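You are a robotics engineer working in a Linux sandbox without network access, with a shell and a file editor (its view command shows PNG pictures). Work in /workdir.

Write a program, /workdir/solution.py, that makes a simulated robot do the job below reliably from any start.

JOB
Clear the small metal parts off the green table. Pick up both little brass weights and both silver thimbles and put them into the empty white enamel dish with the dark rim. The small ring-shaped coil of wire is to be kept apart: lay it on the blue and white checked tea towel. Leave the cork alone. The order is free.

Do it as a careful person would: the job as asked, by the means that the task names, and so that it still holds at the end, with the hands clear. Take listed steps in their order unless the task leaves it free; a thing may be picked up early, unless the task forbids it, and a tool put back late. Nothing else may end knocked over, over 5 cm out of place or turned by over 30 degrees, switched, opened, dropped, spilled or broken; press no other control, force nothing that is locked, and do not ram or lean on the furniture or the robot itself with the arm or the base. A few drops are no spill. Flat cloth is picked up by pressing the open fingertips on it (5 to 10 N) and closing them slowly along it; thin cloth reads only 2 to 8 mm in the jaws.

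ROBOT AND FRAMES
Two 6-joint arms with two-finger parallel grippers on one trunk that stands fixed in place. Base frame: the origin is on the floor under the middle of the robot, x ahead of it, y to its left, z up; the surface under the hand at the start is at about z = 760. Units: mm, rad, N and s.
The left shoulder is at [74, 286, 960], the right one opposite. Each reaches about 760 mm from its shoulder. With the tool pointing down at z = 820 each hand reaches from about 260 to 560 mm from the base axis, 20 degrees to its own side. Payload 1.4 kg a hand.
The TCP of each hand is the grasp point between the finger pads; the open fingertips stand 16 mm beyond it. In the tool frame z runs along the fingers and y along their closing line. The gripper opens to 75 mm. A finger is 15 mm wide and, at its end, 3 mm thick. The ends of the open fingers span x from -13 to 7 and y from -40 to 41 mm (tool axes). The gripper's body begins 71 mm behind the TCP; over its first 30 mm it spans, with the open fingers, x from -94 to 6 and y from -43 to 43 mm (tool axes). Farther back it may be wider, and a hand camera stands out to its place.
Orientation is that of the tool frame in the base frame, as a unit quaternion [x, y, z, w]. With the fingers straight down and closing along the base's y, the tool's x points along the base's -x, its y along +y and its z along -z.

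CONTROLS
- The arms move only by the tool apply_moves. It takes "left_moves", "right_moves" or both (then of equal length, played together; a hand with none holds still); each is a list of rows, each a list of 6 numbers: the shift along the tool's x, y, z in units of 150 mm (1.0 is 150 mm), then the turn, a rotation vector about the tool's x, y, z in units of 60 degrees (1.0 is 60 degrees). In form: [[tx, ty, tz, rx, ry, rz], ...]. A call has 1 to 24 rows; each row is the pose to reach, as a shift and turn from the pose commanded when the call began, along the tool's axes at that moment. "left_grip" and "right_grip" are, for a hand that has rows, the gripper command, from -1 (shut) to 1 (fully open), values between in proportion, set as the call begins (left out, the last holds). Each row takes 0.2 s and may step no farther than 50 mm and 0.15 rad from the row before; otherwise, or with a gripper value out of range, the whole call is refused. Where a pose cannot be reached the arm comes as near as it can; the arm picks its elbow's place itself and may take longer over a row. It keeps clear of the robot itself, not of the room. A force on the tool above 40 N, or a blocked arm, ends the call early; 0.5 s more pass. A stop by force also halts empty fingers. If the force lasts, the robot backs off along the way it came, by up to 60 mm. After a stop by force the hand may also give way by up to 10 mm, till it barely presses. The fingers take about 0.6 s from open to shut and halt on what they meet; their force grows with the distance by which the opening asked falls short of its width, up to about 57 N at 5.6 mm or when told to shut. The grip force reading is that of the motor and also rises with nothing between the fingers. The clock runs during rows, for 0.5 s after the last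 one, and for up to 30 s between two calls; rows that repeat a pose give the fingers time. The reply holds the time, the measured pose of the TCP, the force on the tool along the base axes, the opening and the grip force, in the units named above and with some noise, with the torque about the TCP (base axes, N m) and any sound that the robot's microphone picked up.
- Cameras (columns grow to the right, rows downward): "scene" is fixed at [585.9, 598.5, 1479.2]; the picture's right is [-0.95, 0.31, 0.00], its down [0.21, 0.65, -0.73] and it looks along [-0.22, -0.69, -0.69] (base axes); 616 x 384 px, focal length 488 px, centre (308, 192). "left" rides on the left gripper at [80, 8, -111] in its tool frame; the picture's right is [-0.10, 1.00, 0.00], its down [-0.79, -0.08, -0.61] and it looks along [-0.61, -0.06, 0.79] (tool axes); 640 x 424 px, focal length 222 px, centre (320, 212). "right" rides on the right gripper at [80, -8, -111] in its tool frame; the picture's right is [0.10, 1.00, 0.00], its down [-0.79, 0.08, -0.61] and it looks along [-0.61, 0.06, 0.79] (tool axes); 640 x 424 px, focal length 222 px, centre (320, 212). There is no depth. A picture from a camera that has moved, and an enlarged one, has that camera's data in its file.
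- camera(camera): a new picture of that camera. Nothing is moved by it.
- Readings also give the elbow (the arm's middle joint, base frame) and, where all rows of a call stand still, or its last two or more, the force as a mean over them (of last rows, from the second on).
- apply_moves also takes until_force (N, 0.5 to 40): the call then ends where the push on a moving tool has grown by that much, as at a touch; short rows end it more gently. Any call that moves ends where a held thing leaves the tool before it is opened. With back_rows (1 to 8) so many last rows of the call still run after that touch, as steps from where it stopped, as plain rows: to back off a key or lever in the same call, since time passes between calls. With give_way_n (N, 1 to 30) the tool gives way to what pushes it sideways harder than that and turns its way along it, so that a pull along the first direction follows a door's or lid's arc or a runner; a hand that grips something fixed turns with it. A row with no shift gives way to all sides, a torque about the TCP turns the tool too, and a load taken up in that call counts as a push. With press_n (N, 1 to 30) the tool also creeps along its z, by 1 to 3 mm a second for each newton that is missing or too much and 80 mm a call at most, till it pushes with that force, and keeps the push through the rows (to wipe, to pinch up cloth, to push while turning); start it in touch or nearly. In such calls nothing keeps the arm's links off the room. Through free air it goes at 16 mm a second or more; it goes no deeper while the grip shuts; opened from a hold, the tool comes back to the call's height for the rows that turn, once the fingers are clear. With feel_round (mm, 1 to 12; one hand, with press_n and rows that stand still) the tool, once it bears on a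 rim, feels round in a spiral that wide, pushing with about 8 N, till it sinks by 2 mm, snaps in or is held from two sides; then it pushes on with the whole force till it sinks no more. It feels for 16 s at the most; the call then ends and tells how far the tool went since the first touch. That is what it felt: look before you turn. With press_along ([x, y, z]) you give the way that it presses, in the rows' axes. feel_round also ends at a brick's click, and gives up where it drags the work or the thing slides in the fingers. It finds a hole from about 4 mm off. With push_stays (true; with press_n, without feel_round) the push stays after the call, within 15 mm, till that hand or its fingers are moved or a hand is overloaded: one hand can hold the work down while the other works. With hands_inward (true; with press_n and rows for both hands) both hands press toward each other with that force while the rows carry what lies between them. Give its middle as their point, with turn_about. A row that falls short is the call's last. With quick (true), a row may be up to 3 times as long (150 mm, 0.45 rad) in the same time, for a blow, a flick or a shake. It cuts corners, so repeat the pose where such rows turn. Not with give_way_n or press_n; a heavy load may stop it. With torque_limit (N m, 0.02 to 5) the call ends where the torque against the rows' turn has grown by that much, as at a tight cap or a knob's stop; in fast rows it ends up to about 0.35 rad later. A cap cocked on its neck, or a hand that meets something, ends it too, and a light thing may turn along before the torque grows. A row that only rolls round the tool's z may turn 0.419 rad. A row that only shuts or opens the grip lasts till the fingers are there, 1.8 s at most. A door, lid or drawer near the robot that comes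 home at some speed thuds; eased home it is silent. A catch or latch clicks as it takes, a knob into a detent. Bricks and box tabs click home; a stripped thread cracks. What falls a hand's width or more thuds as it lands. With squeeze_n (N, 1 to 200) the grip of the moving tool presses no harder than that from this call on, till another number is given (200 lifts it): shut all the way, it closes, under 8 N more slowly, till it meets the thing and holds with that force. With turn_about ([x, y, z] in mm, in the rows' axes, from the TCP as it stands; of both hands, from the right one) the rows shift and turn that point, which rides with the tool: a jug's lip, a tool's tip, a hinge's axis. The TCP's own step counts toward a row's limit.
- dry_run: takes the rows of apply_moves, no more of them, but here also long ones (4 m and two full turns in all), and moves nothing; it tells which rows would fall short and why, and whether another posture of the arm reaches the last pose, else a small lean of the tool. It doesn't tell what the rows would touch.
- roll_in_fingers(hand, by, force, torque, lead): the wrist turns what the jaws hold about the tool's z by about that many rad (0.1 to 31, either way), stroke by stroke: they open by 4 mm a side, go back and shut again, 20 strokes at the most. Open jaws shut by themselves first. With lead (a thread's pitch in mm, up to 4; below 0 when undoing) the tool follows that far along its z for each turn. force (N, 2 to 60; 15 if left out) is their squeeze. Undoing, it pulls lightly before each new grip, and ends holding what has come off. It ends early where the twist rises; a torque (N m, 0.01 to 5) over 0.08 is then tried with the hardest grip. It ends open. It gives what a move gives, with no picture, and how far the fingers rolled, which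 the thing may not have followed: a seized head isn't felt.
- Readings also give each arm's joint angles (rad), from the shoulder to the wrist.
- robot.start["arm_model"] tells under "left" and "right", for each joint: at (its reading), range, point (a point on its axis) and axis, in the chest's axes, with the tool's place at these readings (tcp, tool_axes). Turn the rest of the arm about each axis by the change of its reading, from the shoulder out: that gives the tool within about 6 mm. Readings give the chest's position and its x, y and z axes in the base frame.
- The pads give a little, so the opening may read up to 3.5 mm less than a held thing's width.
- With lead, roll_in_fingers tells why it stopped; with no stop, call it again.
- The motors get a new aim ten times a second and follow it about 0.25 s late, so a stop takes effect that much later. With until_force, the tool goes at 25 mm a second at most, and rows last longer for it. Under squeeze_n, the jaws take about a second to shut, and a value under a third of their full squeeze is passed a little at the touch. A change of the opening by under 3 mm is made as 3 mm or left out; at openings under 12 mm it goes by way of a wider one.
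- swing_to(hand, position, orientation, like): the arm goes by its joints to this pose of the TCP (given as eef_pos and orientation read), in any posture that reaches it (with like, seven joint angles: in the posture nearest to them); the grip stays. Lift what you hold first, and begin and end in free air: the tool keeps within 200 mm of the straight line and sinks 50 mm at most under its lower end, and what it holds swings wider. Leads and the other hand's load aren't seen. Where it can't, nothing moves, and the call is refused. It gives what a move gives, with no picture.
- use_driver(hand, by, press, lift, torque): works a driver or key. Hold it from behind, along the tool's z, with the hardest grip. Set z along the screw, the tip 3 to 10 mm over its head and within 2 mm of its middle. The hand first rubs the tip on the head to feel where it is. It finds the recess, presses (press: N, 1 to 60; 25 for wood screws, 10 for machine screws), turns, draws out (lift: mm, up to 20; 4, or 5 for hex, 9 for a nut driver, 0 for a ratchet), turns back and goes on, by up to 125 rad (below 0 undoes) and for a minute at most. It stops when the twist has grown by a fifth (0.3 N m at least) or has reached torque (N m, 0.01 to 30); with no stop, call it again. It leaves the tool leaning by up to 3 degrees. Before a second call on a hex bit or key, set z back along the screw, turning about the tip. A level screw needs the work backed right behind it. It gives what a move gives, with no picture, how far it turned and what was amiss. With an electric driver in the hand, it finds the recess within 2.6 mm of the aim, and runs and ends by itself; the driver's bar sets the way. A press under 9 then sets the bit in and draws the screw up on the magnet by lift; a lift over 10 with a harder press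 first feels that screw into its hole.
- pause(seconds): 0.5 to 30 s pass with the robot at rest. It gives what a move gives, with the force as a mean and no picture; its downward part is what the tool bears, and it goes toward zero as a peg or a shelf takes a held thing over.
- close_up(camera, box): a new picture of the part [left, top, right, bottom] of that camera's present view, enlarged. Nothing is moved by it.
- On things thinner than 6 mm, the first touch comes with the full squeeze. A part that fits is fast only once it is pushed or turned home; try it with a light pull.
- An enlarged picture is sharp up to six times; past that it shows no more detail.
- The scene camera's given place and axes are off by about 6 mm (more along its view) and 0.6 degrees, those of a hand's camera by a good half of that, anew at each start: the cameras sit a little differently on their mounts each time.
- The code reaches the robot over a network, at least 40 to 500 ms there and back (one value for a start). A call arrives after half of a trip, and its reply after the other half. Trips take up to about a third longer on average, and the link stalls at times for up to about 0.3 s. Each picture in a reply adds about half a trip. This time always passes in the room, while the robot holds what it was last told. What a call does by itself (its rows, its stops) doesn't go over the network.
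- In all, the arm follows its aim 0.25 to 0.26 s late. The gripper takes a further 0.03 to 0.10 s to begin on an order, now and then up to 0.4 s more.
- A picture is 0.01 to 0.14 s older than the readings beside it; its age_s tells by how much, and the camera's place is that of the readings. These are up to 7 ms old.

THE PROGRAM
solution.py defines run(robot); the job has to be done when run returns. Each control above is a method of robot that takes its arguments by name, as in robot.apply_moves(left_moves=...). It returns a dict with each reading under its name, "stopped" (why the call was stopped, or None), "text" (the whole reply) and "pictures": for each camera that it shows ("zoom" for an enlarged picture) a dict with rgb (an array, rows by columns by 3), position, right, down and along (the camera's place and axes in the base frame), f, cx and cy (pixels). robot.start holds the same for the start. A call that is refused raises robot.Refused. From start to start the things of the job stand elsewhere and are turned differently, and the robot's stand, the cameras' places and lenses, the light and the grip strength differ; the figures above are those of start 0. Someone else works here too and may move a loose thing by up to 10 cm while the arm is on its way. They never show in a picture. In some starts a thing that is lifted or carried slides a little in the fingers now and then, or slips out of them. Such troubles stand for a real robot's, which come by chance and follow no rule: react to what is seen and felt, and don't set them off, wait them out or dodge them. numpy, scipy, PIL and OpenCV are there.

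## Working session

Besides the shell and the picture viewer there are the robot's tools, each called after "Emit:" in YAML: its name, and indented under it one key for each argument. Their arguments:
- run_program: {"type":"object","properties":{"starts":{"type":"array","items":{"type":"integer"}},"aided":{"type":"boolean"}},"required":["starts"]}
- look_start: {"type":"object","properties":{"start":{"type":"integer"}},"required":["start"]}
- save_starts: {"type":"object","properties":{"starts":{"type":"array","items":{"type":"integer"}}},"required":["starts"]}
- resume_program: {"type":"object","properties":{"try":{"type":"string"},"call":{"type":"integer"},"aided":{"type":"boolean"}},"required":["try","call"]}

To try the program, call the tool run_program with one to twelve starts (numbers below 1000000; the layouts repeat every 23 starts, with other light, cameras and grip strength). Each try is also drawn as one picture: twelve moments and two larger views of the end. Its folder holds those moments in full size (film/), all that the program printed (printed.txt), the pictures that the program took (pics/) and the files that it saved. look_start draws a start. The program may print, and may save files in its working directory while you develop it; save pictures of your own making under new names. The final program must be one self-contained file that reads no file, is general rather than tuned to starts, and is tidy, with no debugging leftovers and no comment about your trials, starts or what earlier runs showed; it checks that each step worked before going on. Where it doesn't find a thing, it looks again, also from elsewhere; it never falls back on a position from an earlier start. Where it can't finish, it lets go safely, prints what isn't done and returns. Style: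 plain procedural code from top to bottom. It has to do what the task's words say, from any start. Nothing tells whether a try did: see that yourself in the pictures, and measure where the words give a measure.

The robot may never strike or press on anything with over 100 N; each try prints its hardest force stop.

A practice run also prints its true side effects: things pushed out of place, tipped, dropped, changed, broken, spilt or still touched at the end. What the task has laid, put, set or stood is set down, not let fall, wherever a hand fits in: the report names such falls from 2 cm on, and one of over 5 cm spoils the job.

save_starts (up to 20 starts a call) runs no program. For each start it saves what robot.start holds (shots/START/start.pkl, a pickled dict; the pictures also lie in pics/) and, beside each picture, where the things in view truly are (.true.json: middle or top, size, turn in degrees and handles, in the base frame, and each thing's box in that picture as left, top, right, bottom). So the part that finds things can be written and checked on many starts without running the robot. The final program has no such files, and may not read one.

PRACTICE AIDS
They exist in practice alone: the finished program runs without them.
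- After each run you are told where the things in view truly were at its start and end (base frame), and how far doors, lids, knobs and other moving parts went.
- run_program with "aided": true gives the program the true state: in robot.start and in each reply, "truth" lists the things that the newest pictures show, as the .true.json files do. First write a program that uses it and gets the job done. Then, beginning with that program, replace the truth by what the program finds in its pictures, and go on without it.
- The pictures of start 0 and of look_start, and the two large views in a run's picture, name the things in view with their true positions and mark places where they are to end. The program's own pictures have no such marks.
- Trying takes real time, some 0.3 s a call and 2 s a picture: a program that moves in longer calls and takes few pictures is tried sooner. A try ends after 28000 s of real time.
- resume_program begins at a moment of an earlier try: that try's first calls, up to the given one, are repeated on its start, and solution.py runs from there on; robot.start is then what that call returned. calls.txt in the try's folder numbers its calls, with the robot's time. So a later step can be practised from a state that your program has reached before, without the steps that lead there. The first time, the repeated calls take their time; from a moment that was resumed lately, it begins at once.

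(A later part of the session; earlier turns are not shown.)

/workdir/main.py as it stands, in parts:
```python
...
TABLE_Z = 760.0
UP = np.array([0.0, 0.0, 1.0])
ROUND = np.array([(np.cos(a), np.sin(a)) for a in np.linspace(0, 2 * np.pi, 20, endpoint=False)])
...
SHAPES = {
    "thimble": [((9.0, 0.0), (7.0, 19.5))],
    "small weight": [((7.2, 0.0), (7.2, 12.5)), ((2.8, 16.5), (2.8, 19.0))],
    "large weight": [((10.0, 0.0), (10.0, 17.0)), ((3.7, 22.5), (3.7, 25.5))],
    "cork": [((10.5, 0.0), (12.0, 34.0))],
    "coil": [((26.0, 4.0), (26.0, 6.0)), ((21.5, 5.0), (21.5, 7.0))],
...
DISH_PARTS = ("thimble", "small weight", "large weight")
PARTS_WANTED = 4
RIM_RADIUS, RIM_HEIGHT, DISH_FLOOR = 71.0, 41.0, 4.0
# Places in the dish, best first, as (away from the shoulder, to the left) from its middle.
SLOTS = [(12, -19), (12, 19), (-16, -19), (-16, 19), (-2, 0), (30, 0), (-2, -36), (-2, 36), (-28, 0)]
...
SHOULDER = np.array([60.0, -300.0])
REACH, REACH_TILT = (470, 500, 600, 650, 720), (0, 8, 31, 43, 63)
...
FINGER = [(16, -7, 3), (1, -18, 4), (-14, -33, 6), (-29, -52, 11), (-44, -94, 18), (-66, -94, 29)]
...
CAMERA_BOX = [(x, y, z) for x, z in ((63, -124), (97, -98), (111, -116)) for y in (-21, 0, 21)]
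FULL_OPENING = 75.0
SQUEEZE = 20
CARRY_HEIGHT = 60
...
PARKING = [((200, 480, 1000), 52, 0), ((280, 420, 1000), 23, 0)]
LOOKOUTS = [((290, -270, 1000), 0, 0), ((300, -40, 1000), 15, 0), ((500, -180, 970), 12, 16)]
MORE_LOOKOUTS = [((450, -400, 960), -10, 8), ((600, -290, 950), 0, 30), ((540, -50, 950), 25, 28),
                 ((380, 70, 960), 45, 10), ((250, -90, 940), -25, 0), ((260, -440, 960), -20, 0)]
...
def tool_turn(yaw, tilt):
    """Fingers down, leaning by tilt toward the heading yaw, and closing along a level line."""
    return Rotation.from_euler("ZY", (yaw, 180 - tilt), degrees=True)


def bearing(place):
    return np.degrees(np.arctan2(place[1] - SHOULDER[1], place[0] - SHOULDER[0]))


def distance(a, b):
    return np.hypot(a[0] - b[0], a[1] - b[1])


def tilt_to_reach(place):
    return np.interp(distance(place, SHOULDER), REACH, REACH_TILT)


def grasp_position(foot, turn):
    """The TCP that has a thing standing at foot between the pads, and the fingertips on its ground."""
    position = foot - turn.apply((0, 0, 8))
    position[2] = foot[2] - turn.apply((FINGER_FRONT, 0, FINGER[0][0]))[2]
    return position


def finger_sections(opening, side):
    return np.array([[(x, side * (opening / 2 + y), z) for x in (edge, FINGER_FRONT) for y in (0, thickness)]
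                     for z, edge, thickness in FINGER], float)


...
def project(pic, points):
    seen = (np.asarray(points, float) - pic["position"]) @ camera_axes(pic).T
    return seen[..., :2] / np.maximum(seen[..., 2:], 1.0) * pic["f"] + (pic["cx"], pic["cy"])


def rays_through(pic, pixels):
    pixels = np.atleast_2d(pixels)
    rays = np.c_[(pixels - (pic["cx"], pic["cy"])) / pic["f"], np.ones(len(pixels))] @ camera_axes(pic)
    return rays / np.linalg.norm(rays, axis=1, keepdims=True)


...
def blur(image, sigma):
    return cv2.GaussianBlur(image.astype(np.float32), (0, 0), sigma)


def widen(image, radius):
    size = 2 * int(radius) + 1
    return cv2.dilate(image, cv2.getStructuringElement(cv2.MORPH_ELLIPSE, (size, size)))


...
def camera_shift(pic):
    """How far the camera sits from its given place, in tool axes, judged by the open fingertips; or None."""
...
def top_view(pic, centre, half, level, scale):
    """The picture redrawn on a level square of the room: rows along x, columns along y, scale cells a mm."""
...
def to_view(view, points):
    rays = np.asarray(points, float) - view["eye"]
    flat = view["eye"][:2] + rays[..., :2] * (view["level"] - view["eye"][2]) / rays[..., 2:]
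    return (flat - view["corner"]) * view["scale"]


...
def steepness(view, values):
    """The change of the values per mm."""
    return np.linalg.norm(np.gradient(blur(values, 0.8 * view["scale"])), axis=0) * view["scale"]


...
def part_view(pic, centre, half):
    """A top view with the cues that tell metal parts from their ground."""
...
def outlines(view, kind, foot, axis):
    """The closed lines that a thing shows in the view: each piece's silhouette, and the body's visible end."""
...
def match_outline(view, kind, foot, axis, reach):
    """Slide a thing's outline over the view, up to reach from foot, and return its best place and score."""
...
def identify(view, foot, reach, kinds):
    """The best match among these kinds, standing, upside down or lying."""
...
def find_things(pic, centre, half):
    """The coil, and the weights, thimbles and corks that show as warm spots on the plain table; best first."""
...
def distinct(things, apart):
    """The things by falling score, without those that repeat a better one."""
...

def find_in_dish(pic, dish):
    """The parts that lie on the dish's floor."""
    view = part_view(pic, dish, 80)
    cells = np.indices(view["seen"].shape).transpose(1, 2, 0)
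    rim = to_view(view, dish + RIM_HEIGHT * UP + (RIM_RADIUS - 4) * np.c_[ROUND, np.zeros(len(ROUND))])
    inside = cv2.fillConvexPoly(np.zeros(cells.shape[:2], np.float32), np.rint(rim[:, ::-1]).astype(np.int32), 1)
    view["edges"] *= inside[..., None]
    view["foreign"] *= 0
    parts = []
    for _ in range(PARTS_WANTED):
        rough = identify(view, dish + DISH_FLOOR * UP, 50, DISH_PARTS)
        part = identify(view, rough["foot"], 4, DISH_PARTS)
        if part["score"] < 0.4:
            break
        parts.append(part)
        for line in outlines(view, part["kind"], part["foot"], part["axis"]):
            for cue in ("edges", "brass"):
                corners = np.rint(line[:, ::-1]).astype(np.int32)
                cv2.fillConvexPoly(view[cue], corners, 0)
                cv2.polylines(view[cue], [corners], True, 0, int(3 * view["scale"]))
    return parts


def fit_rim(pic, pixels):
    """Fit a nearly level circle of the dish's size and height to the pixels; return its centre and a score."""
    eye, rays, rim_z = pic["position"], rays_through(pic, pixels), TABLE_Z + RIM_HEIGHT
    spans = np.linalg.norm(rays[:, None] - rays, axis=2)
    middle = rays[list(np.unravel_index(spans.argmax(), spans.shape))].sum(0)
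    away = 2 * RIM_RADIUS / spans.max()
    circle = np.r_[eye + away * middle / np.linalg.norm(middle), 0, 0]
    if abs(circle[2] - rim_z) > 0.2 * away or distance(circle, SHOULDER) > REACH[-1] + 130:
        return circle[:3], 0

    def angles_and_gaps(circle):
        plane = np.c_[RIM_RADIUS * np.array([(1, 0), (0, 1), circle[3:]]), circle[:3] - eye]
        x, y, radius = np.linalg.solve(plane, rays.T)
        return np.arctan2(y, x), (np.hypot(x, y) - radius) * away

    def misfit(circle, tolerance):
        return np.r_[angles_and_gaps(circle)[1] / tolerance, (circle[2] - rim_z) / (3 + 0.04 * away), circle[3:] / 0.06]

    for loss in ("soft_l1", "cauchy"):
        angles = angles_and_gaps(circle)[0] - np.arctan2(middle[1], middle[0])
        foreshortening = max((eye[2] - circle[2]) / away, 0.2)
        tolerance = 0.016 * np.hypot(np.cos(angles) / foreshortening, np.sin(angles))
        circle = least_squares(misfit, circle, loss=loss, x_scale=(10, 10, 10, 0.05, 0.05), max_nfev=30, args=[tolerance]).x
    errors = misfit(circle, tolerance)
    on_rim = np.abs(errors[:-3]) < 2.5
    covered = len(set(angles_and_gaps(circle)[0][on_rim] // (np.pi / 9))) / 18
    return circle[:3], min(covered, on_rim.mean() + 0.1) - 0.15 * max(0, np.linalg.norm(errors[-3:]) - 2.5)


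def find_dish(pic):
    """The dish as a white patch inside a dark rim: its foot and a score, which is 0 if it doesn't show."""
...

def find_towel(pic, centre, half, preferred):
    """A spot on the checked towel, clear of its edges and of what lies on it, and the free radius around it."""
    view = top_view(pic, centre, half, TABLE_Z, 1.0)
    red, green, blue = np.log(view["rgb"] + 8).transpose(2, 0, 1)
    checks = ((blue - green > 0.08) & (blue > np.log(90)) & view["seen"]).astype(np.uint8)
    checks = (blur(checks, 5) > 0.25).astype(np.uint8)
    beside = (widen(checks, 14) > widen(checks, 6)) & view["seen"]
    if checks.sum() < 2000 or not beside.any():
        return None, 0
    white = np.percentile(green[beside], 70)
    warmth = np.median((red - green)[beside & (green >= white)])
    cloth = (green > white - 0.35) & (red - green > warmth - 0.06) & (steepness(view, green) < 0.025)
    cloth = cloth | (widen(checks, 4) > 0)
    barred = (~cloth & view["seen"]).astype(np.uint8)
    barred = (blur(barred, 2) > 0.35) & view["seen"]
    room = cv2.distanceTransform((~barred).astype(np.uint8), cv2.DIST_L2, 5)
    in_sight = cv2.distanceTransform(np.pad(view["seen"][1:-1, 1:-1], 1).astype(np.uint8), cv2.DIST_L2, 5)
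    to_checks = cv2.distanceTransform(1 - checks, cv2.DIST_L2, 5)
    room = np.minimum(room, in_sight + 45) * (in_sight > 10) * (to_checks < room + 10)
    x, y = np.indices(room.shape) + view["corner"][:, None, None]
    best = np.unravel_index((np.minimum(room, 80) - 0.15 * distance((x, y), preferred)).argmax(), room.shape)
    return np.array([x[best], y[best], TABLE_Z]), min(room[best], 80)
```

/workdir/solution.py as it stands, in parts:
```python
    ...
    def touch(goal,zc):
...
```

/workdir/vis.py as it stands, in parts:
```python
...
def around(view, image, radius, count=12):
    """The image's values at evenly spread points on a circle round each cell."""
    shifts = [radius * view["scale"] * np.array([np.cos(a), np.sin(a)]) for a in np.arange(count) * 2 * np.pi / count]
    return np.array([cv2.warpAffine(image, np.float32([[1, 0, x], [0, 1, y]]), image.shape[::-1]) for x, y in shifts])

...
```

View /workdir/my/s1.png

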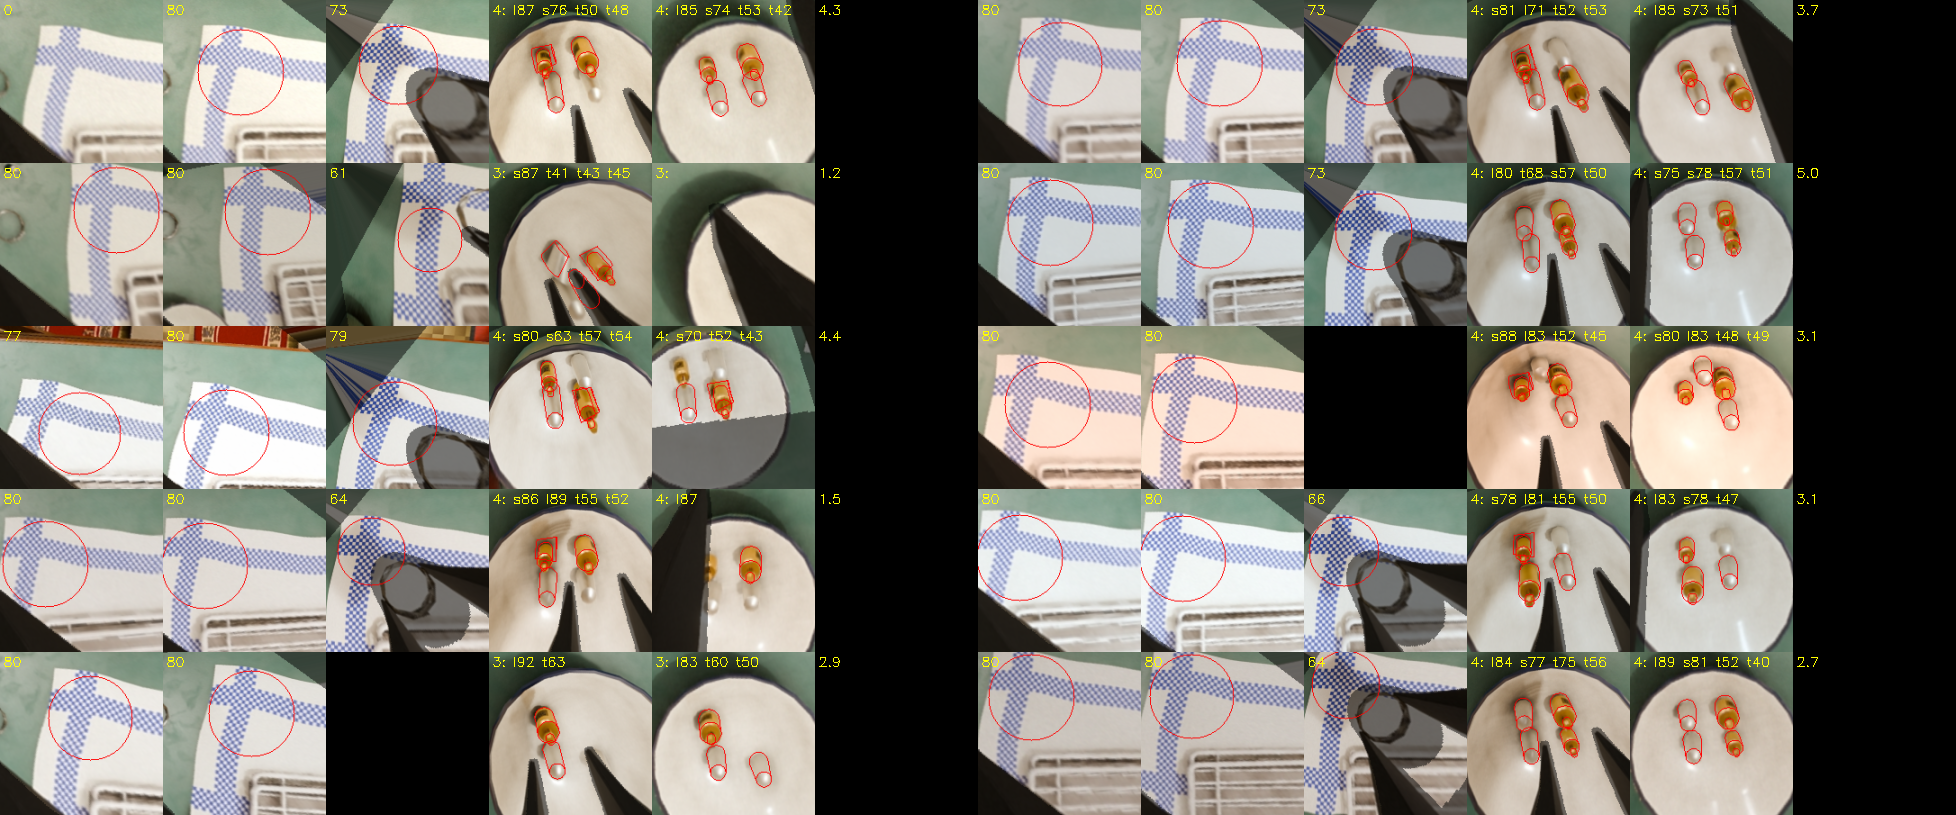

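```bash
cd /workdir && python - <<'E'
s=open('main.py').read()
a=s.index('def find_in_dish'); b=s.index('def fit_rim')
s=s[:a]+'''def dish_view(pic, dish):
    """A view of the dish that keeps only the edges inside its rim."""
    view = part_view(pic, dish, 80)
    rim = to_view(view, dish + RIM_HEIGHT * UP + (RIM_RADIUS - 4) * np.c_[ROUND, np.zeros(len(ROUND))])
    inside = cv2.fillConvexPoly(np.zeros_like(view["warm"]), np.rint(rim[:, ::-1]).astype(np.int32), 1)
    view["edges"] *= inside[..., None]
    view["foreign"] *= 0
    return view


def find_in_dish(pic, dish):
    """The parts that lie on the dish's floor."""
    view, parts = dish_view(pic, dish), []
    for _ in range(PARTS_WANTED + 2):
        rough = identify(view, dish + DISH_FLOOR * UP, 50, DISH_PARTS)
        part = identify(view, rough["foot"], 4, DISH_PARTS)
        if part["score"] < 0.4:
            break
        parts.append(part)
        for line in outlines(view, part["kind"], part["foot"], part["axis"]):
            corners = np.rint(line[:, ::-1]).astype(np.int32)
            for cue in ("edges", "brass"):
                cv2.fillConvexPoly(view[cue], corners, 0)
                cv2.polylines(view[cue], [corners], True, 0, int(4 * view["scale"]))
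    return distinct(parts, 13)


'''+s[b:]
a=s.index('def find_towel')
s=s[:a]+'''def find_towel(pic, centre, half, preferred, trust):
    """A spot on the checked towel, clear of its edges and of what stands on it, and the free radius there.

    The free circle may reach by trust into what the picture doesn't show.
    """
    view = top_view(pic, centre, half, TABLE_Z, 1.0)
    red, green, blue = np.log(view["rgb"] + 8).transpose(2, 0, 1)
    checks = (blur((blue - green > 0.08) & (blue > np.log(90)) & view["seen"], 5) > 0.25).astype(np.uint8)
    beside_checks = (widen(checks, 14) > widen(checks, 6)) & view["seen"]
    if checks.sum() < 2000 or not beside_checks.any():
        return None, 0
    white = np.percentile(green[beside_checks], 70)
    warmth = np.median((red - green)[beside_checks & (green >= white)])
    plain_white = (green > white - 0.35) & (red - green > warmth - 0.06) & (steepness(view, green) < 0.025)
    barred = view["seen"] & ~plain_white & (widen(checks, 4) == 0)

    def distance_to(mask):
        return cv2.distanceTransform((~mask).astype(np.uint8), cv2.DIST_L2, 5)

    room = np.minimum(distance_to(blur(barred, 2) > 0.35), distance_to(~np.pad(view["seen"][1:-1, 1:-1], 1)) + trust)
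    room = np.minimum(room, 85) * (distance_to(checks > 0) < 60)
    x, y = np.indices(room.shape) + view["corner"][:, None, None]
    best = np.unravel_index((room - 0.15 * distance((x, y), preferred)).argmax(), room.shape)
    return np.array([x[best], y[best], TABLE_Z]), room[best]


# ---------------------------------------------------------------- the arm and its camera

def hand_position(arm):
    return np.array(arm["now"]["right_eef_pos"], float)


def hand_turn(arm):
    return Rotation.from_quat(arm["now"]["right_orientation"])


def row_for(arm, shift, turn):
    """A shift in base axes and a turn to the given orientation, as one row in the tool's axes."""
    back = hand_turn(arm).inv()
    return np.r_[back.apply(shift) / 150, np.zeros(3) if turn is None else (back * turn).as_rotvec() / (np.pi / 3)]


def shift_hand(arm, shift, turn=None, step=40, **options):
    """Shift the hand along a straight line; returns whether the move ran to its end."""
    row = row_for(arm, shift, turn)
    count = int(np.clip(np.ceil(max(np.linalg.norm(shift) / step, np.linalg.norm(row[3:]) / 0.12)), 1, 24))
    arm["now"] = arm["robot"].apply_moves(right_moves=[(row * (k + 1) / count).tolist() for k in range(count)], **options)
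    return not arm["now"]["stopped"]


def move_to(arm, position, turn, step=40):
    """Move through free air, making up for the arm's lag; returns whether the hand got there."""
    for _ in range(3):
        if not shift_hand(arm, position - hand_position(arm), turn, step):
            return False
        if np.linalg.norm(position - hand_position(arm)) < 6:
            break
    return np.linalg.norm(position - hand_position(arm)) < 20


def rise_to(arm, z):
    for _ in range(3):
        if hand_position(arm)[2] < z - 4:
            shift_hand(arm, (z - hand_position(arm)[2]) * UP, step=15)


def set_opening(arm, opening):
    """Open or shut the fingers where they are; returns the opening that they come to."""
    grip = float(np.clip(2 * opening / FULL_OPENING - 1, -1, 1))
    arm["now"] = arm["robot"].apply_moves(right_moves=[[0.0] * 6] * 4, right_grip=grip, squeeze_n=SQUEEZE)
    arm["holding"] = opening == 0 and arm["now"]["right_opening"] > 2
    return arm["now"]["right_opening"]


def still_holding(arm):
    if arm["now"]["stopped"]:
        arm["now"] = arm["robot"].pause(seconds=1)
    arm["holding"] = arm["holding"] and arm["now"]["right_opening"] > 2
    return arm["holding"]


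def touch_down(arm, goal):
    """Sink toward goal in short steps until the hand stalls on something; returns its height over goal."""
    start_z, asked, behind = hand_position(arm)[2], 0, 0
    for _ in range(30):
        before = hand_position(arm)
        height = before[2] - goal[2]
        step = np.clip(height / 4, 4, 10) if behind < 3 else 3
        aside = (goal - before)[:2].clip(-8, 8) * (height > 7 and behind < 3)
        if height < -14 or not shift_hand(arm, np.r_[aside, -step]):
            break
        sunk, asked = before[2] - hand_position(arm)[2], asked + step
        # Until the joints' friction is taken up, a hand that doesn't follow is no sign of a touch.
        if start_z - before[2] > 3 or asked > 25:
            behind = max(0, step - sunk) + behind * (sunk < step / 2)
        if behind > 5.5 and sunk < 1.3:
            shift_hand(arm, (behind - 1.5) * UP)
            break
    return hand_position(arm)[2] - goal[2]


def can_reach(arm, position, turn):
    rows = [row_for(arm, position + lift * UP - hand_position(arm), turn).tolist() for lift in (CARRY_HEIGHT, -10)]
    return "would fall short" not in arm["robot"].dry_run(right_moves=rows)["text"]


def look(arm, pixel=None, zoom=1):
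    """A picture from the hand's camera, whole or enlarged about a pixel, with the camera's place corrected."""
    if zoom == 1:
        pic = dict(arm["robot"].camera(camera="right")["pictures"]["right"])
    else:
        size = np.array(arm["lens"]["rgb"].shape[1::-1])
        corner = np.clip(pixel - size / zoom / 2, 0, size - size / zoom)
        box = np.r_[corner, corner + size / zoom].astype(int).tolist()
        pic = dict(arm["robot"].close_up(camera="right", box=box)["pictures"]["zoom"])
    pic["position"] = np.array(pic["position"], float) + hand_turn(arm).apply(arm["camera shift"])
    pic["hand"] = (hand_position(arm), hand_turn(arm), arm["now"]["right_opening"], arm["holding"])
    return pic


def look_at(arm, place, zoom):
    start = arm["robot"].start
    in_tool = hand_turn(arm).inv().apply(place + 10 * UP - hand_position(arm))
    as_at_start = start["right_eef_pos"] + Rotation.from_quat(start["right_orientation"]).apply(in_tool)
    return look(arm, project(arm["lens"], as_at_start), zoom)


def calibrate_camera(arm):
    if not arm["camera shift"].any():
        fingertips = hand_position(arm) + hand_turn(arm).apply((0, 0, 4)) - 10 * UP
        shift = camera_shift(look_at(arm, fingertips, 3))
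        if shift is not None:
            arm["camera shift"] = shift


def park_left_arm(robot):
    for position, yaw, tilt in PARKING:
        try:
            robot.swing_to(hand="left", position=list(position), orientation=tool_turn(yaw, tilt).as_quat().tolist())
            return
        except robot.Refused:
            continue


# ---------------------------------------------------------------- choosing a pose

def obstacles(things, dish):
    """What the hand must keep clear of, as upright rings: (place, radius, half the wall's width, height)."""
    rings = [] if dish is None else [(dish, RIM_RADIUS - 2, 7, RIM_HEIGHT)]
    for thing in things:
        pieces = SHAPES[thing["kind"]]
        radius, top = max(end[0] for end in pieces[0]), pieces[-1][1][1] + 2
        if thing["kind"] == "coil":
            rings.append((thing["foot"], radius - 2, 4, top))
        else:
            rings.append((thing["foot"], 0, radius if thing["axis"][2] else top / 2, top))
    return rings


def clearance(position, turn, opening, rings):
    """The least gap between the hand and the rings, or between its camera and the table."""
    faces = np.stack([finger_sections(opening, side) for side in (-1, 1)], axis=1)
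    faces = np.linspace(faces[:, :, :2], faces[:, :, 2:], 4, axis=1)
    fingers = position + turn.apply(np.linspace(faces[:-1], faces[1:], 4).reshape(-1, 3))
    camera = position + turn.apply(CAMERA_BOX) - 10 * UP
    points = np.vstack([fingers, camera]).T
    gaps = [np.maximum(np.abs(distance(points, place) - radius) - width, points[2] - TABLE_Z - height).min()
            for place, radius, width, height in rings]
    return min(gaps + [camera[:, 2].min() - TABLE_Z])


def turns_at(foot, swerves, tilts):
    """Ways to hold the tool at foot, as (swerve from the arm's own heading, tilt, turn)."""
    for swerve in swerves:
        least = np.degrees(np.arctan2(np.tan(np.radians(tilt_to_reach(foot))), np.cos(np.radians(swerve))))
        for tilt in sorted({max(least, tilt) for tilt in tilts}):
            if tilt <= REACH_TILT[-1]:
                yield swerve, tilt, tool_turn(bearing(foot) + swerve, tilt)


def best_reachable(arm, options):
    """Of options (merit, foot, turn), the foot and turn of the best one that the arm can take; or None."""
    for _, foot, turn in sorted(options, key=lambda option: -option[0])[:20]:
        if can_reach(arm, grasp_position(foot, turn), turn):
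            return foot, turn
    return None


def open_width(thing):
    return FULL_OPENING if thing["kind"] == "coil" else 44


def plan_pick(arm, job, thing, others):
    """The turn for a pick: fingers clear of the neighbours, and closing across a thing that lies on its side."""
    foot, rings = thing["foot"], obstacles(others, job["dish"])
    liked = max(12, tilt_to_reach(job["towel"])) if thing["kind"] == "coil" else 12
    options = [(min(clearance(grasp_position(foot, turn), turn, open_width(thing), rings), 16) - 0.05 * abs(swerve)
                - 0.15 * abs(tilt - liked) - 10 * abs(turn.apply((0, 1, 0)) @ thing["axis"]), foot, turn)
               for swerve, tilt, turn in turns_at(foot, range(-90, 91, 15), (0, 12, liked))]
    plan = best_reachable(arm, options)
    return None if plan is None else plan[1]


def plan_dish_place(arm, job, others):
    """A free place on the dish's floor and the turn to set a part down there; or None."""
    dish, options = job["dish"], []
    inside = [dict(part, foot=dish + part["offset"]) for part in job["placed"]]
    rings = obstacles(inside + others, dish)
    for rank, slot in enumerate(SLOTS):
        foot = dish + Rotation.from_euler("z", bearing(dish), degrees=True).apply((*slot, DISH_FLOOR))
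        free = min([distance(foot, part["foot"]) - 20 for part in inside], default=np.inf)
        for swerve, _, turn in turns_at(foot, range(-40, 41, 20), (12,)):
            room = clearance(grasp_position(foot, turn), turn, arm["now"]["right_opening"] + 12, rings)
            options.append((min(free, room, 6) - 0.6 * rank - 0.06 * abs(swerve), foot, turn))
    return best_reachable(arm, options)


# ---------------------------------------------------------------- the steps of the job

def same_sort(a, b):
    return a["kind"] == b["kind"] or (a["kind"] in DISH_PARTS and b["kind"] in DISH_PARTS)


def in_dish(job, thing):
    return job["dish"] is not None and distance(thing["foot"], job["dish"]) < RIM_RADIUS - 8


def find_again(arm, job, thing, zoom, half):
    """Look for a thing from close by; returns it as now seen, or None, and the other things around."""
    seen = find_things(look_at(arm, thing["foot"], zoom), thing["foot"], half)
    seen = [other for other in seen if not in_dish(job, other)]
    likely = [other for other in seen if same_sort(thing, other) and other["score"] > 0.47 + distance(thing["foot"], other["foot"]) / 700]
    found = min(likely, key=lambda other: distance(thing["foot"], other["foot"]) - 100 * other["score"], default=None)
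    return found, [other for other in seen if other is not found and other["score"] > 0.55]


def update_dish(arm, job):
    """Look for the dish near its last place; returns how far it has shifted, or None if it doesn't show."""
    dish, score = find_dish(look(arm))
    if not score or distance(dish, job["dish"]) > 180:
        return None
    shifted, job["dish"] = dish - job["dish"], dish
    return shifted


def straddle(arm, thing, turn):
    """Stand the open fingers on the table on both sides of the thing; returns whether it is well between them."""
    for tries_left in (3, 2, 1, 0):
        goal = grasp_position(thing["foot"], turn)
        height = touch_down(arm, goal)
        on_table = height < 13
        pic = look_at(arm, thing["foot"], 3 if thing["kind"] == "coil" else 4)
        if on_table:
            pic["position"] = pic["position"] - height * UP
            pic["hand"] = (pic["hand"][0] - height * UP, *pic["hand"][1:])
        thing = match_outline(part_view(pic, thing["foot"], 50), thing["kind"], thing["foot"], thing["axis"], 18)
        if thing["score"] < 0.38:
            return False
        miss = (grasp_position(thing["foot"], turn) - hand_position(arm))[:2]
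        closing = turn.apply((0, 1, 0))[:2]
        along, across = abs(miss @ (closing[1], -closing[0])), abs(miss @ closing)
        if on_table and along < (4 if tries_left > 1 else 6) and across < (5 if tries_left > 1 else 7):
            return True
        rise_to(arm, goal[2] + max(height, 0) + 28)
    return False


def pick_up(arm, job, thing, others):
    """Close in on a thing by sight and lift it; returns where it stood, or None if the hand stays empty."""
    for _ in range(3):
        turn = plan_pick(arm, job, thing, others)
        if turn is None:
            return None
        set_opening(arm, open_width(thing))
        move_to(arm, grasp_position(thing["foot"], turn) + 100 * UP, turn)
        if job["dish"] is not None and distance(thing["foot"], job["dish"]) < 220:
            update_dish(arm, job)
        found, others = find_again(arm, job, thing, 2, 130)
        if found is None:
            job["empty places"].append(thing["foot"])
            return None
        thing, turn = found, plan_pick(arm, job, found, others)
        if turn is None or not move_to(arm, grasp_position(thing["foot"], turn) + 52 * UP, turn, step=25):
            continue
        found, _ = find_again(arm, job, thing, 3, 55)
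        if found is None or distance(found["foot"], thing["foot"]) > 25:
            continue
        thing = found
        if straddle(arm, thing, turn):
            narrowest, widest = (44, 60) if thing["kind"] == "coil" else (8, 29)
            if narrowest < set_opening(arm, 0) < widest:
                rise_to(arm, grasp_position(thing["foot"], turn)[2] + CARRY_HEIGHT)
                if still_holding(arm):
                    return thing
            set_opening(arm, open_width(thing))
        rise_to(arm, TABLE_Z + 100)
    return None


def carry_over(arm, foot, turn):
    """Bring the held thing to the carrying height over foot; returns whether it got there."""
    above = grasp_position(foot, turn)
    above[2] += TABLE_Z - foot[2] + CARRY_HEIGHT
    rise_to(arm, above[2])
    arrived = still_holding(arm) and move_to(arm, above, turn, step=25)
    return still_holding(arm) and arrived


def let_go(arm):
    set_opening(arm, arm["now"]["right_opening"] + 13)
    rise_to(arm, TABLE_Z + 110)


def put_in_dish(arm, job, part, others):
    """Set the held part down on the dish's floor and see that it is there."""
    for tries_left in range(6, -1, -1):
        plan = plan_dish_place(arm, job, others)
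        if plan is None or not still_holding(arm):
            return
        foot, turn = plan
        if not carry_over(arm, foot, turn):
            continue
        shifted = update_dish(arm, job)
        if shifted is None:
            move_to(arm, hand_position(arm) + 50 * UP - turn.apply((0, 0, 80)), turn)
            update_dish(arm, job)
        if shifted is None or np.linalg.norm(shifted) > 15:
            continue
        foot = foot + shifted
        height = touch_down(arm, grasp_position(foot, turn))
        job["placed"].append(dict(part, axis=UP, offset=foot - job["dish"]))
        if still_holding(arm) and height < (14 if tries_left > 2 else 25):
            let_go(arm)
            update_dish(arm, job)
            foot = job["dish"] + job["placed"][-1]["offset"]
            seen = identify(dish_view(look_at(arm, foot, 3), job["dish"]), foot, 14, DISH_PARTS)
            job["parts done"] += seen["score"] > 0.35
            return


def lay_on_towel(arm, job, coil):
    """Lay the held coil on a free stretch of the towel and see that it lies there."""
    held_tilt = np.degrees(np.arccos(-hand_turn(arm).apply(UP)[2]))
    for _ in range(5):
        spot = job["towel"]
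        turn = tool_turn(bearing(spot), max(tilt_to_reach(spot), held_tilt))
        if not carry_over(arm, spot, turn):
            if arm["holding"]:
                continue
            return
        better, room = find_towel(look(arm), spot, 200, spot, 85)
        if room < 55:
            move_to(arm, hand_position(arm) + 100 * UP, turn)
            better, room = find_towel(look(arm), spot, 250, SHOULDER, 30)
            job["towel"] = better if room > 55 else spot
            continue
        job["towel"] = better
        if distance(better, spot) < 20 and touch_down(arm, grasp_position(better, turn)) < 20 and still_holding(arm):
            let_go(arm)
            seen = match_outline(part_view(look_at(arm, better, 2), better, 70), coil["kind"], better, UP, 30)
            job["coil done"] = seen["score"] > 0.4 and distance(seen["foot"], better) < room - 30
            return


def put_back(arm, thing):
    """Set a thing that could not be delivered down where it was taken."""
    plan = best_reachable(arm, [(tilt, thing["foot"], turn) for _, tilt, turn in turns_at(thing["foot"], (0,), (0, 12))])
    if plan is not None:
        carry_over(arm, *plan)
    touch_down(arm, np.r_[hand_position(arm)[:2], TABLE_Z + FINGER[0][0]])
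    let_go(arm)


def survey(arm, job, lookouts):
    """Look over the table from these poses; notes the dish and the towel, and returns the things seen."""
    things, dishes, spots = [], [], []
    set_opening(arm, FULL_OPENING)
    for position, yaw, tilt in lookouts:
        move_to(arm, np.array(position, float), tool_turn(yaw, tilt))
        calibrate_camera(arm)
        whole = look(arm)
        dishes.append(find_dish(whole))
        spots.append(find_towel(whole, hand_position(arm) + (130, 130, 0), 350, SHOULDER, 20))
        for pixel in ((180, 106), (460, 106)):
            tile = look(arm, np.array(pixel), 2)
            ray = rays_through(whole, pixel)[0]
            things += find_things(tile, tile["position"] + ray * (TABLE_Z - tile["position"][2]) / ray[2], 240)
    dish, score = max(dishes, key=lambda found: found[1])
    if score:
        job["dish"] = dish
    spot, room = max(spots, key=lambda found: found[1])
    if room > 55 and not job["coil done"]:
        job["towel"] = spot
    return distinct([thing for thing in things if not in_dish(job, thing)], 25)


def count_in_dish(arm, job):
    """Look into the dish from above and note what lies in it."""
    toward = (job["dish"][:2] - SHOULDER) / distance(job["dish"], SHOULDER)
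    lookout = np.r_[job["dish"][:2] - 30 * toward, TABLE_Z + 170]
    move_to(arm, lookout, tool_turn(bearing(lookout), tilt_to_reach(lookout)))
    if update_dish(arm, job) is not None:
        parts = find_in_dish(look_at(arm, job["dish"], 3), job["dish"])
        if len(parts) >= job["parts done"]:
            job["parts done"] = len(parts)
            job["placed"] = [dict(part, offset=part["foot"] - job["dish"]) for part in parts]


def left_to_do(job, things):
    """Which of the things seen to fetch: the farthest first, as they lie under the hand at the dish, and the coil last."""
    def sure(thing):
        return thing["score"] > 0.68

    things = [thing for thing in things if sure(thing) or all(distance(thing["foot"], place) > 40 for place in job["empty places"])]
    parts = [thing for thing in things if thing["kind"] in DISH_PARTS and job["dish"] is not None]
    parts = [part for rank, part in enumerate(parts) if sure(part) or rank < PARTS_WANTED - job["parts done"]]
    coils = [thing for thing in things if thing["kind"] == "coil" and job["towel"] is not None]
    if job["coil done"]:
        coils = [coil for coil in coils if sure(coil) and distance(coil["foot"], job["towel"]) > 80]
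    return sorted(parts, key=lambda part: -distance(part["foot"], SHOULDER)) + coils[:1]


def unfinished(job):
    missing = PARTS_WANTED - job["parts done"]
    return ([f"{missing} of the weights and thimbles not seen in the dish"] * (missing > 0)
            + ["the coil not seen on the towel"] * (not job["coil done"]))


def clear_table(arm, job):
    for _ in range(ROUNDS):
        things = survey(arm, job, LOOKOUTS)
        if job["dish"] is not None and job["placed"]:
            count_in_dish(arm, job)
        if unfinished(job) and not left_to_do(job, things):
            things = survey(arm, job, MORE_LOOKOUTS)
        waiting = left_to_do(job, things)
        if not waiting:
            return
        while waiting:
            thing = pick_up(arm, job, waiting.pop(0), waiting)
            if thing is not None:
                waiting = [other for other in waiting if not (same_sort(other, thing) and distance(other["foot"], thing["foot"]) < 20)]
                if thing["kind"] == "coil":
                    job["coil done"] = False
                    lay_on_towel(arm, job, thing)
                else:
                    put_in_dish(arm, job, thing, waiting)
                if still_holding(arm):
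                    put_back(arm, thing)
            rise_to(arm, TABLE_Z + 100)


def run(robot):
    arm = {"robot": robot, "now": robot.start, "lens": robot.start["pictures"]["right"],
           "camera shift": np.zeros(3), "holding": False}
    job = {"dish": None, "towel": None, "placed": [], "parts done": 0, "coil done": False, "empty places": []}
    park_left_arm(robot)
    try:
        clear_table(arm, job)
    except robot.Refused as refusal:
        print("The robot refused a move:", refusal)
        if arm["holding"]:
            touch_down(arm, np.r_[hand_position(arm)[:2], TABLE_Z + FINGER[0][0]])
            let_go(arm)
    rise_to(arm, TABLE_Z + 170)
    for gap in unfinished(job):
        print("Not done:", gap)
'''
s=s.replace("PARTS_WANTED = 4\n","PARTS_WANTED = 4\nROUNDS = 6\n")
open('main.py','w').write(s)
E
cat > devtail.py <<'E'


# ======== development recorder ========
import pickle as _pk, traceback as _tb, time as _tm
_run=run
def _f(x):
    if isinstance(x,Rotation):
        z=x.apply(UP); y=x.apply((0,1,0)); return f"Y{np.degrees(np.arctan2(-y[0],y[1])):.0f}T{np.degrees(np.arccos(np.clip(-z[2],-1,1))):.0f}"
    if isinstance(x,dict):
        if 'kind' in x: return f"<{x['kind']} {_f(x['foot'][:2])} {x['score']:.2f}{'' if x['axis'][2]==1 else ' ax'+str(x['axis'].round(1))}>"
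        return ''
    if isinstance(x,np.ndarray): return '('+','.join(f'{v:.0f}' for v in x.ravel()[:4])+')'
    if isinstance(x,(list,tuple)): return '['+' '.join(_f(v) for v in x)+']'
    if isinstance(x,(float,np.floating)): return f'{x:.2f}'
    return str(x)
def run(robot):
    out=open('notes.txt','w'); log=[]; S={'n':0,'stack':[],'now':robot.start,'rep':None}
    def say(*a): print(' '*len(S['stack'])+f"#{S['n']}",*a,file=out,flush=True)
    class P:
        Refused=robot.Refused; start=robot.start
        def __getattr__(s,name):
            def call(**k):
                r=getattr(robot,name)(**k); S['n']+=1; S['rep']=r
                if 'right_eef_pos' in r:
                    if S['stack'] and 'touch_down' in S['stack']: S.setdefault('td',[]).append(np.round(np.array(r['right_eef_pos'])-S['now']['right_eef_pos'],1)[2])
                    S['now']=r
                if r.get('stopped') or (name!='dry_run' and 'out of reach' in r['text']): say('STOP',name,r['stopped'],r['text'][:220].replace('\n',' '))
                if name=='dry_run' and 'fall short' in r['text']: say('dry',r['text'][:100].replace('\n',' '))
                return r
            return call
    def wrap(name,quiet=False):
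        fn=globals()[name]
        def w(*a,**k):
            if name in('pick_up','put_in_dish','lay_on_towel','survey','count_in_dish','put_back'): say('>>',name,' '.join(_f(x) for x in a if not isinstance(x,list)))
            S['stack'].append(name); S['td']=[]
            try: r=fn(*a,**k)
            finally: S['stack'].pop()
            if name=='look':
                p=dict(r); p['rgb']=cv2.imencode('.png',p['rgb'])[1]; p['hand']=(p['hand'][0],p['hand'][1].as_quat(),*p['hand'][2:]); p.update(n=S['n'],stack=list(S['stack']),truth=S['rep'].get('truth')); log.append(p)
            elif name=='match_outline':
                if S['stack'][-1] in('straddle','lay_on_towel'): say(name,_f(r),'hand',_f(np.array(S['now']['right_eef_pos'])))
            elif name=='identify':
                if S['stack'][-1]=='put_in_dish': say(name,_f(r))
            elif name=='touch_down': say(name,_f(a[1]),'->',_f(r),'off',(np.array(S['now']['right_eef_pos'])-a[1])[:2].round(1),' '.join(f'{-v:.1f}' for v in S['td']))
            elif name=='move_to':
                if not r: say('move_to FAILED',_f(a[1]),_f(a[2]),_f(np.array(S['now']['right_eef_pos'])))
            elif name=='set_opening':
                if a[1]==0: say('grip',r)
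            elif not quiet: say(name,'->',_f(r))
            return r
        globals()[name]=w
    for n in 'look match_outline identify touch_down move_to set_opening camera_shift find_again update_dish find_towel find_in_dish plan_pick plan_dish_place straddle pick_up survey left_to_do'.split(): wrap(n)
    for n in 'put_in_dish lay_on_towel count_in_dish put_back find_things'.split(): wrap(n,True)
    try: _run(P())
    except Exception: say(_tb.format_exc()); print(_tb.format_exc()[-600:])
    say('END clock',S['now']['clock'],'cpu',round(_tm.process_time()))
    _pk.dump(log,open('looks.pkl','wb'))
E
cat main.py devtail.py > solution.py && python -c "import solution" && wc -l main.py
```

```text
833 main.py
```

Emit:
run_program:
  starts: [0]

```text
start 0: the program ran to its end; ended at 332 s after 280 calls; force stops 0; side effects: none; picture: runs/009_start0/film.png
truly, at the start (base frame, mm): coil of wire middle [429.0, -62.0, 765.0], turned 122.0 degrees; tea towel middle [499.0, 209.0, 761.0], its own corners [[375.0, 445.0, 761.0], [326.0, 25.0, 761.0], [617.0, -18.0, 767.0], [668.0, 399.0, 761.0]], 100% lying open; thimble middle [409.0, -267.0, 770.0], turned -179.0 degrees; nut dish middle [610.0, -140.0, 781.0], turned 93.0 degrees; thimble middle [588.0, -246.0, 770.0], turned -88.0 degrees; fifty gram weight middle [382.0, -162.0, 773.0], turned -3.0 degrees; twenty gram weight middle [394.0, -214.0, 770.0], turned -139.0 degrees; coffee cup middle [575.0, -459.0, 790.0], turned -120.0 degrees; saucer middle [580.0, -450.0, 769.0], turned -103.0 degrees; coffee pot middle [728.0, -350.0, 810.0], turned -10.0 degrees
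truly, at the end (base frame, mm): coil of wire middle [420.0, 109.0, 765.0], turned 137.0 degrees; tea towel middle [498.0, 210.0, 761.0], its own corners [[375.0, 445.0, 761.0], [322.0, 30.0, 761.0], [613.0, -19.0, 761.0], [668.0, 399.0, 761.0]], 100% lying open; thimble middle [623.0, -111.0, 774.0], turned -165.0 degrees; nut dish middle [611.0, -137.0, 781.0], turned 93.0 degrees; thimble middle [626.0, -151.0, 774.0], turned -141.0 degrees; fifty gram weight middle [603.0, -160.0, 777.0], turned 7.0 degrees; twenty gram weight middle [592.0, -123.0, 774.0], turned -134.0 degrees; coffee pot middle [728.0, -350.0, 810.0], turned -10.0 degrees; cork middle [780.0, -100.0, 777.0], turned -90.0 degrees; coffee pot middle [858.0, -220.0, 816.0], turned 10.0 degrees; coffee cup middle [575.0, -459.0, 790.0], turned -120.0 degrees; saucer middle [580.0, -450.0, 769.0], turned -103.0 degrees
```

```bash
cd /workdir && cut -c1-260 runs/009_start0/notes.txt; cat runs/009_start0/printed.txt
```

```text
#1 >> survey  
 #4 camera_shift -> (4,-0,-0)
 #5 find_towel -> [(73,-300,760) 0.00]
 #10 find_towel -> [(80,-258,760) 0.00]
 #14 find_towel -> [(429,101,760) 81.32]
#16 survey -> [<large weight (375,-157) 0.91> <small weight (387,-207) 0.85> <coil (430,-61) 0.85> <thimble (408,-264) 0.75> <thimble (586,-241) 0.68> <thimble (622,124) 0.51 ax[-0. -1.  0.]> <thimble (340,98) 0.48 ax[ 1.  -0.3  0. ]> <thimble (653,123) 0.47 a
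#16 left_to_do -> [<thimble (586,-241) 0.68> <thimble (408,-264) 0.75> <large weight (375,-157) 0.91> <small weight (387,-207) 0.85> <coil (430,-61) 0.85>]
#16 left_to_do -> [<thimble (586,-241) 0.68> <thimble (408,-264) 0.75> <large weight (375,-157) 0.91> <small weight (387,-207) 0.85> <coil (430,-61) 0.85>]
#16 >> pick_up   <thimble (586,-241) 0.68>
 #17 plan_pick -> Y66T28
 #20 update_dish -> (1,-2,0)
 #21 find_again -> [<thimble (586,-249) 0.79> []]
 #22 plan_pick -> Y66T28
 #24 find_again -> [<thimble (587,-249) 0.82> []]
  #36 touch_down (585,-253,777) -> 0.58 off [-0.6 -0.2] 12.8 6.5 4.4 7.2 6.5 5.7 5.2 5.5 2.3 0.3 0.1 -0.7
  #37 match_outline <thimble (586,-254) 0.53> hand (585,-253,778)
 #37 straddle -> True
 #38 grip 16.2
#40 pick_up -> <thimble (587,-249) 0.82>
#40 >> put_in_dish   <thimble (587,-249) 0.82>
 #41 plan_dish_place -> [(627,-155,764) Y14T28]
 #44 update_dish -> (-1,2,0)
 #56 touch_down (623,-154,781) -> 0.98 off [-1.  -0.7] 17.2 7.3 5.8 3.6 11.7 1.1 3.5 2.3 8.1 0.3 0.1 -0.3
 #60 update_dish -> (0,2,0)
 #61 identify <thimble (626,-150) 0.75>
#61 >> pick_up   <thimble (408,-264) 0.75>
 #62 plan_pick -> Y6T12
 #65 find_again -> [<thimble (409,-267) 0.75> [<small weight (395,-214) 0.78> <large weight (384,-161) 0.75>]]
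 #66 plan_pick -> Y5T12
 #69 find_again -> [<thimble (407,-267) 0.70> [<small weight (394,-215) 0.56>]]
  #81 touch_down (405,-267,777) -> -0.51 off [0.5 0.2] 8.1 10.4 8.4 6.1 4.9 4.1 4.6 3.1 2.2 0.3 0.2 -0.5
  #82 match_outline <thimble (404,-269) 0.50> hand (406,-267,777)
 #82 straddle -> True
 #83 grip 16.5
#85 pick_up -> <thimble (407,-267) 0.70>
#85 >> put_in_dish   <thimble (407,-267) 0.70>
 #86 plan_dish_place -> [(616,-114,764) Y18T28]
 #89 update_dish -> (1,0,0)
 #100 touch_down (613,-115,781) -> 1.28 off [3.6 2.3] 5.2 13.8 4.6 3.8 9.6 3.8 7.2 3.5 1.9 0.9 -0.5
 #103 update_dish -> (-0,0,0)
 #104 identify <thimble (622,-110) 0.68>
#104 >> pick_up   <large weight (375,-157) 0.91>
 #105 plan_pick -> Y9T12
 #108 find_again -> [<large weight (381,-159) 0.94> [<small weight (391,-210) 0.89> <coil (423,-65) 0.77>]]
 #109 plan_pick -> Y9T12
 #112 find_again -> [<large weight (381,-161) 0.96> []]
  #123 touch_down (379,-162,777) -> -0.01 off [1.  0.1] 7.7 10.1 8.0 6.4 4.5 4.0 4.0 3.3 2.1 0.3 -0.4
  #124 match_outline <large weight (380,-162) 0.84> hand (380,-162,777)
 #124 straddle -> True
 #125 grip 18.8
#127 pick_up -> <large weight (381,-161) 0.96>
#127 >> put_in_dish   <large weight (381,-161) 0.96>
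 #128 plan_dish_place -> [(600,-158,764) Y15T21]
 #131 update_dish -> (1,-4,0)
 #143 touch_down (598,-163,781) -> 1.05 off [1.7 0.5] 8.3 8.3 11.8 4.5 8.7 2.3 4.0 2.4 4.7 0.3 -0.0 -0.4
 #146 update_dish -> (-1,2,0)
 #147 identify <large weight (603,-160) 0.87>
#147 >> pick_up   <small weight (387,-207) 0.85>
 #148 plan_pick -> Y16T12
 #151 find_again -> [<small weight (393,-211) 0.84> []]
 #152 plan_pick -> Y15T12
 #154 find_again -> [<small weight (392,-214) 0.93> []]
  #166 touch_down (390,-214,777) -> -0.41 off [ 0.1 -0.2] 10.1 9.8 8.8 6.9 4.3 4.7 4.3 3.0 4.3 0.2 0.1 -0.2
  #167 match_outline <small weight (392,-215) 0.83> hand (390,-214,777)
 #167 straddle -> True
 #168 grip 13.4
#170 pick_up -> <small weight (392,-214) 0.93>
#170 >> put_in_dish   <small weight (392,-214) 0.93>
 #171 plan_dish_place -> [(589,-123,764) Y18T21]
 #174 update_dish -> (-1,1,0)
 #186 touch_down (585,-123,781) -> 0.65 off [0.9 0.3] 8.6 7.3 10.1 8.9 5.9 1.9 4.8 2.8 2.9 1.6 0.3 -0.6
 #190 update_dish -> (1,1,0)
 #191 identify <small weight (591,-120) 0.84>
#191 >> pick_up   <coil (430,-61) 0.85>
 #192 plan_pick -> Y33T18
 #196 update_dish -> (3,-1,0)
 #197 find_again -> [<coil (426,-60) 0.82> []]
 #198 plan_pick -> Y33T18
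 #201 find_again -> [<coil (425,-61) 0.76> []]
  #212 touch_down (422,-62,777) -> 1.41 off [0.6 0.4] 7.6 10.8 7.9 6.0 5.0 3.9 3.6 3.8 0.1 0.3 -0.4
  #213 match_outline <coil (422,-65) 0.68> hand (423,-62,779)
  #226 touch_down (419,-66,777) -> 1.11 off [0.2 0.3] 0.1 5.3 2.1 3.4 5.4 3.2 4.7 3.4 1.8 0.2 -0.3
  #227 match_outline <coil (423,-67) 0.68> hand (420,-66,778)
 #227 straddle -> True
 #228 grip 52.6
#230 pick_up -> <coil (425,-61) 0.76>
#230 >> lay_on_towel   <coil (425,-61) 0.76>
 #233 find_towel -> [(415,103,760) 85.00]
 #240 touch_down (414,101,777) -> 20.81 off [2.1 1.8] 21.7 9.6 3.7 1.7 12.7 -3.4 -4.6
 #245 find_towel -> [(416,103,760) 85.00]
 #258 touch_down (415,101,777) -> 4.97 off [0.4 0.7] 2.6 10.8 6.9 2.7 9.4 1.5 3.0 4.7 3.9 2.8 2.5 -0.1 -0.1
 #262 match_outline <coil (420,115) 0.75> hand (417,101,880)
#262 >> survey  
 #265 find_towel -> [(72,-300,760) 0.00]
 #269 find_towel -> [(78,-263,760) 0.00]
 #273 find_towel -> [(382,68,760) 43.77]
#275 survey -> [<coil (426,113) 0.62> <thimble (653,125) 0.51 ax[-0. -1.  0.]> <thimble (622,123) 0.48 ax[0. 1. 0.]>]
#275 >> count_in_dish  
  #276 STOP apply_moves None clock: 329.3 left_eef_pos: [199.8, 480.2, 999.6] left_orientation: [-0.438, 0.899, 0.0, -0.001] left_ft_force: [-0.9, 0.8, -1.5] left_moment: [0.02, -0.01, 0.03] left_opening: 75.0 left_finger_force: 0.0 left_joint angle
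  #277 STOP apply_moves None clock: 330.3 left_eef_pos: [199.8, 480.2, 999.6] left_orientation: [-0.438, 0.899, 0.0, -0.001] left_ft_force: [-0.2, -0.6, 0.8] left_moment: [0.01, 0.01, 0.01] left_opening: 75.0 left_finger_force: 0.0 left_joint angles
  #278 STOP apply_moves None clock: 331.2 left_eef_pos: [199.8, 480.2, 999.6] left_orientation: [-0.438, 0.899, 0.0, -0.001] left_ft_force: [0.4, -0.2, 0.2] left_moment: [0.03, 0.01, 0.02] left_opening: 75.0 left_finger_force: 0.2 left_joint angles:
 #278 move_to FAILED (579,-144,930) Y17T18 (556,-156,942)
 #279 update_dish -> (1,3,0)
 #280 find_in_dish -> [<large weight (601,-155) 0.87> <small weight (590,-118) 0.80> <thimble (621,-106) 0.57> <thimble (625,-145) 0.50>]
#280 left_to_do -> []
#280 END clock 331.2 cpu 55
```

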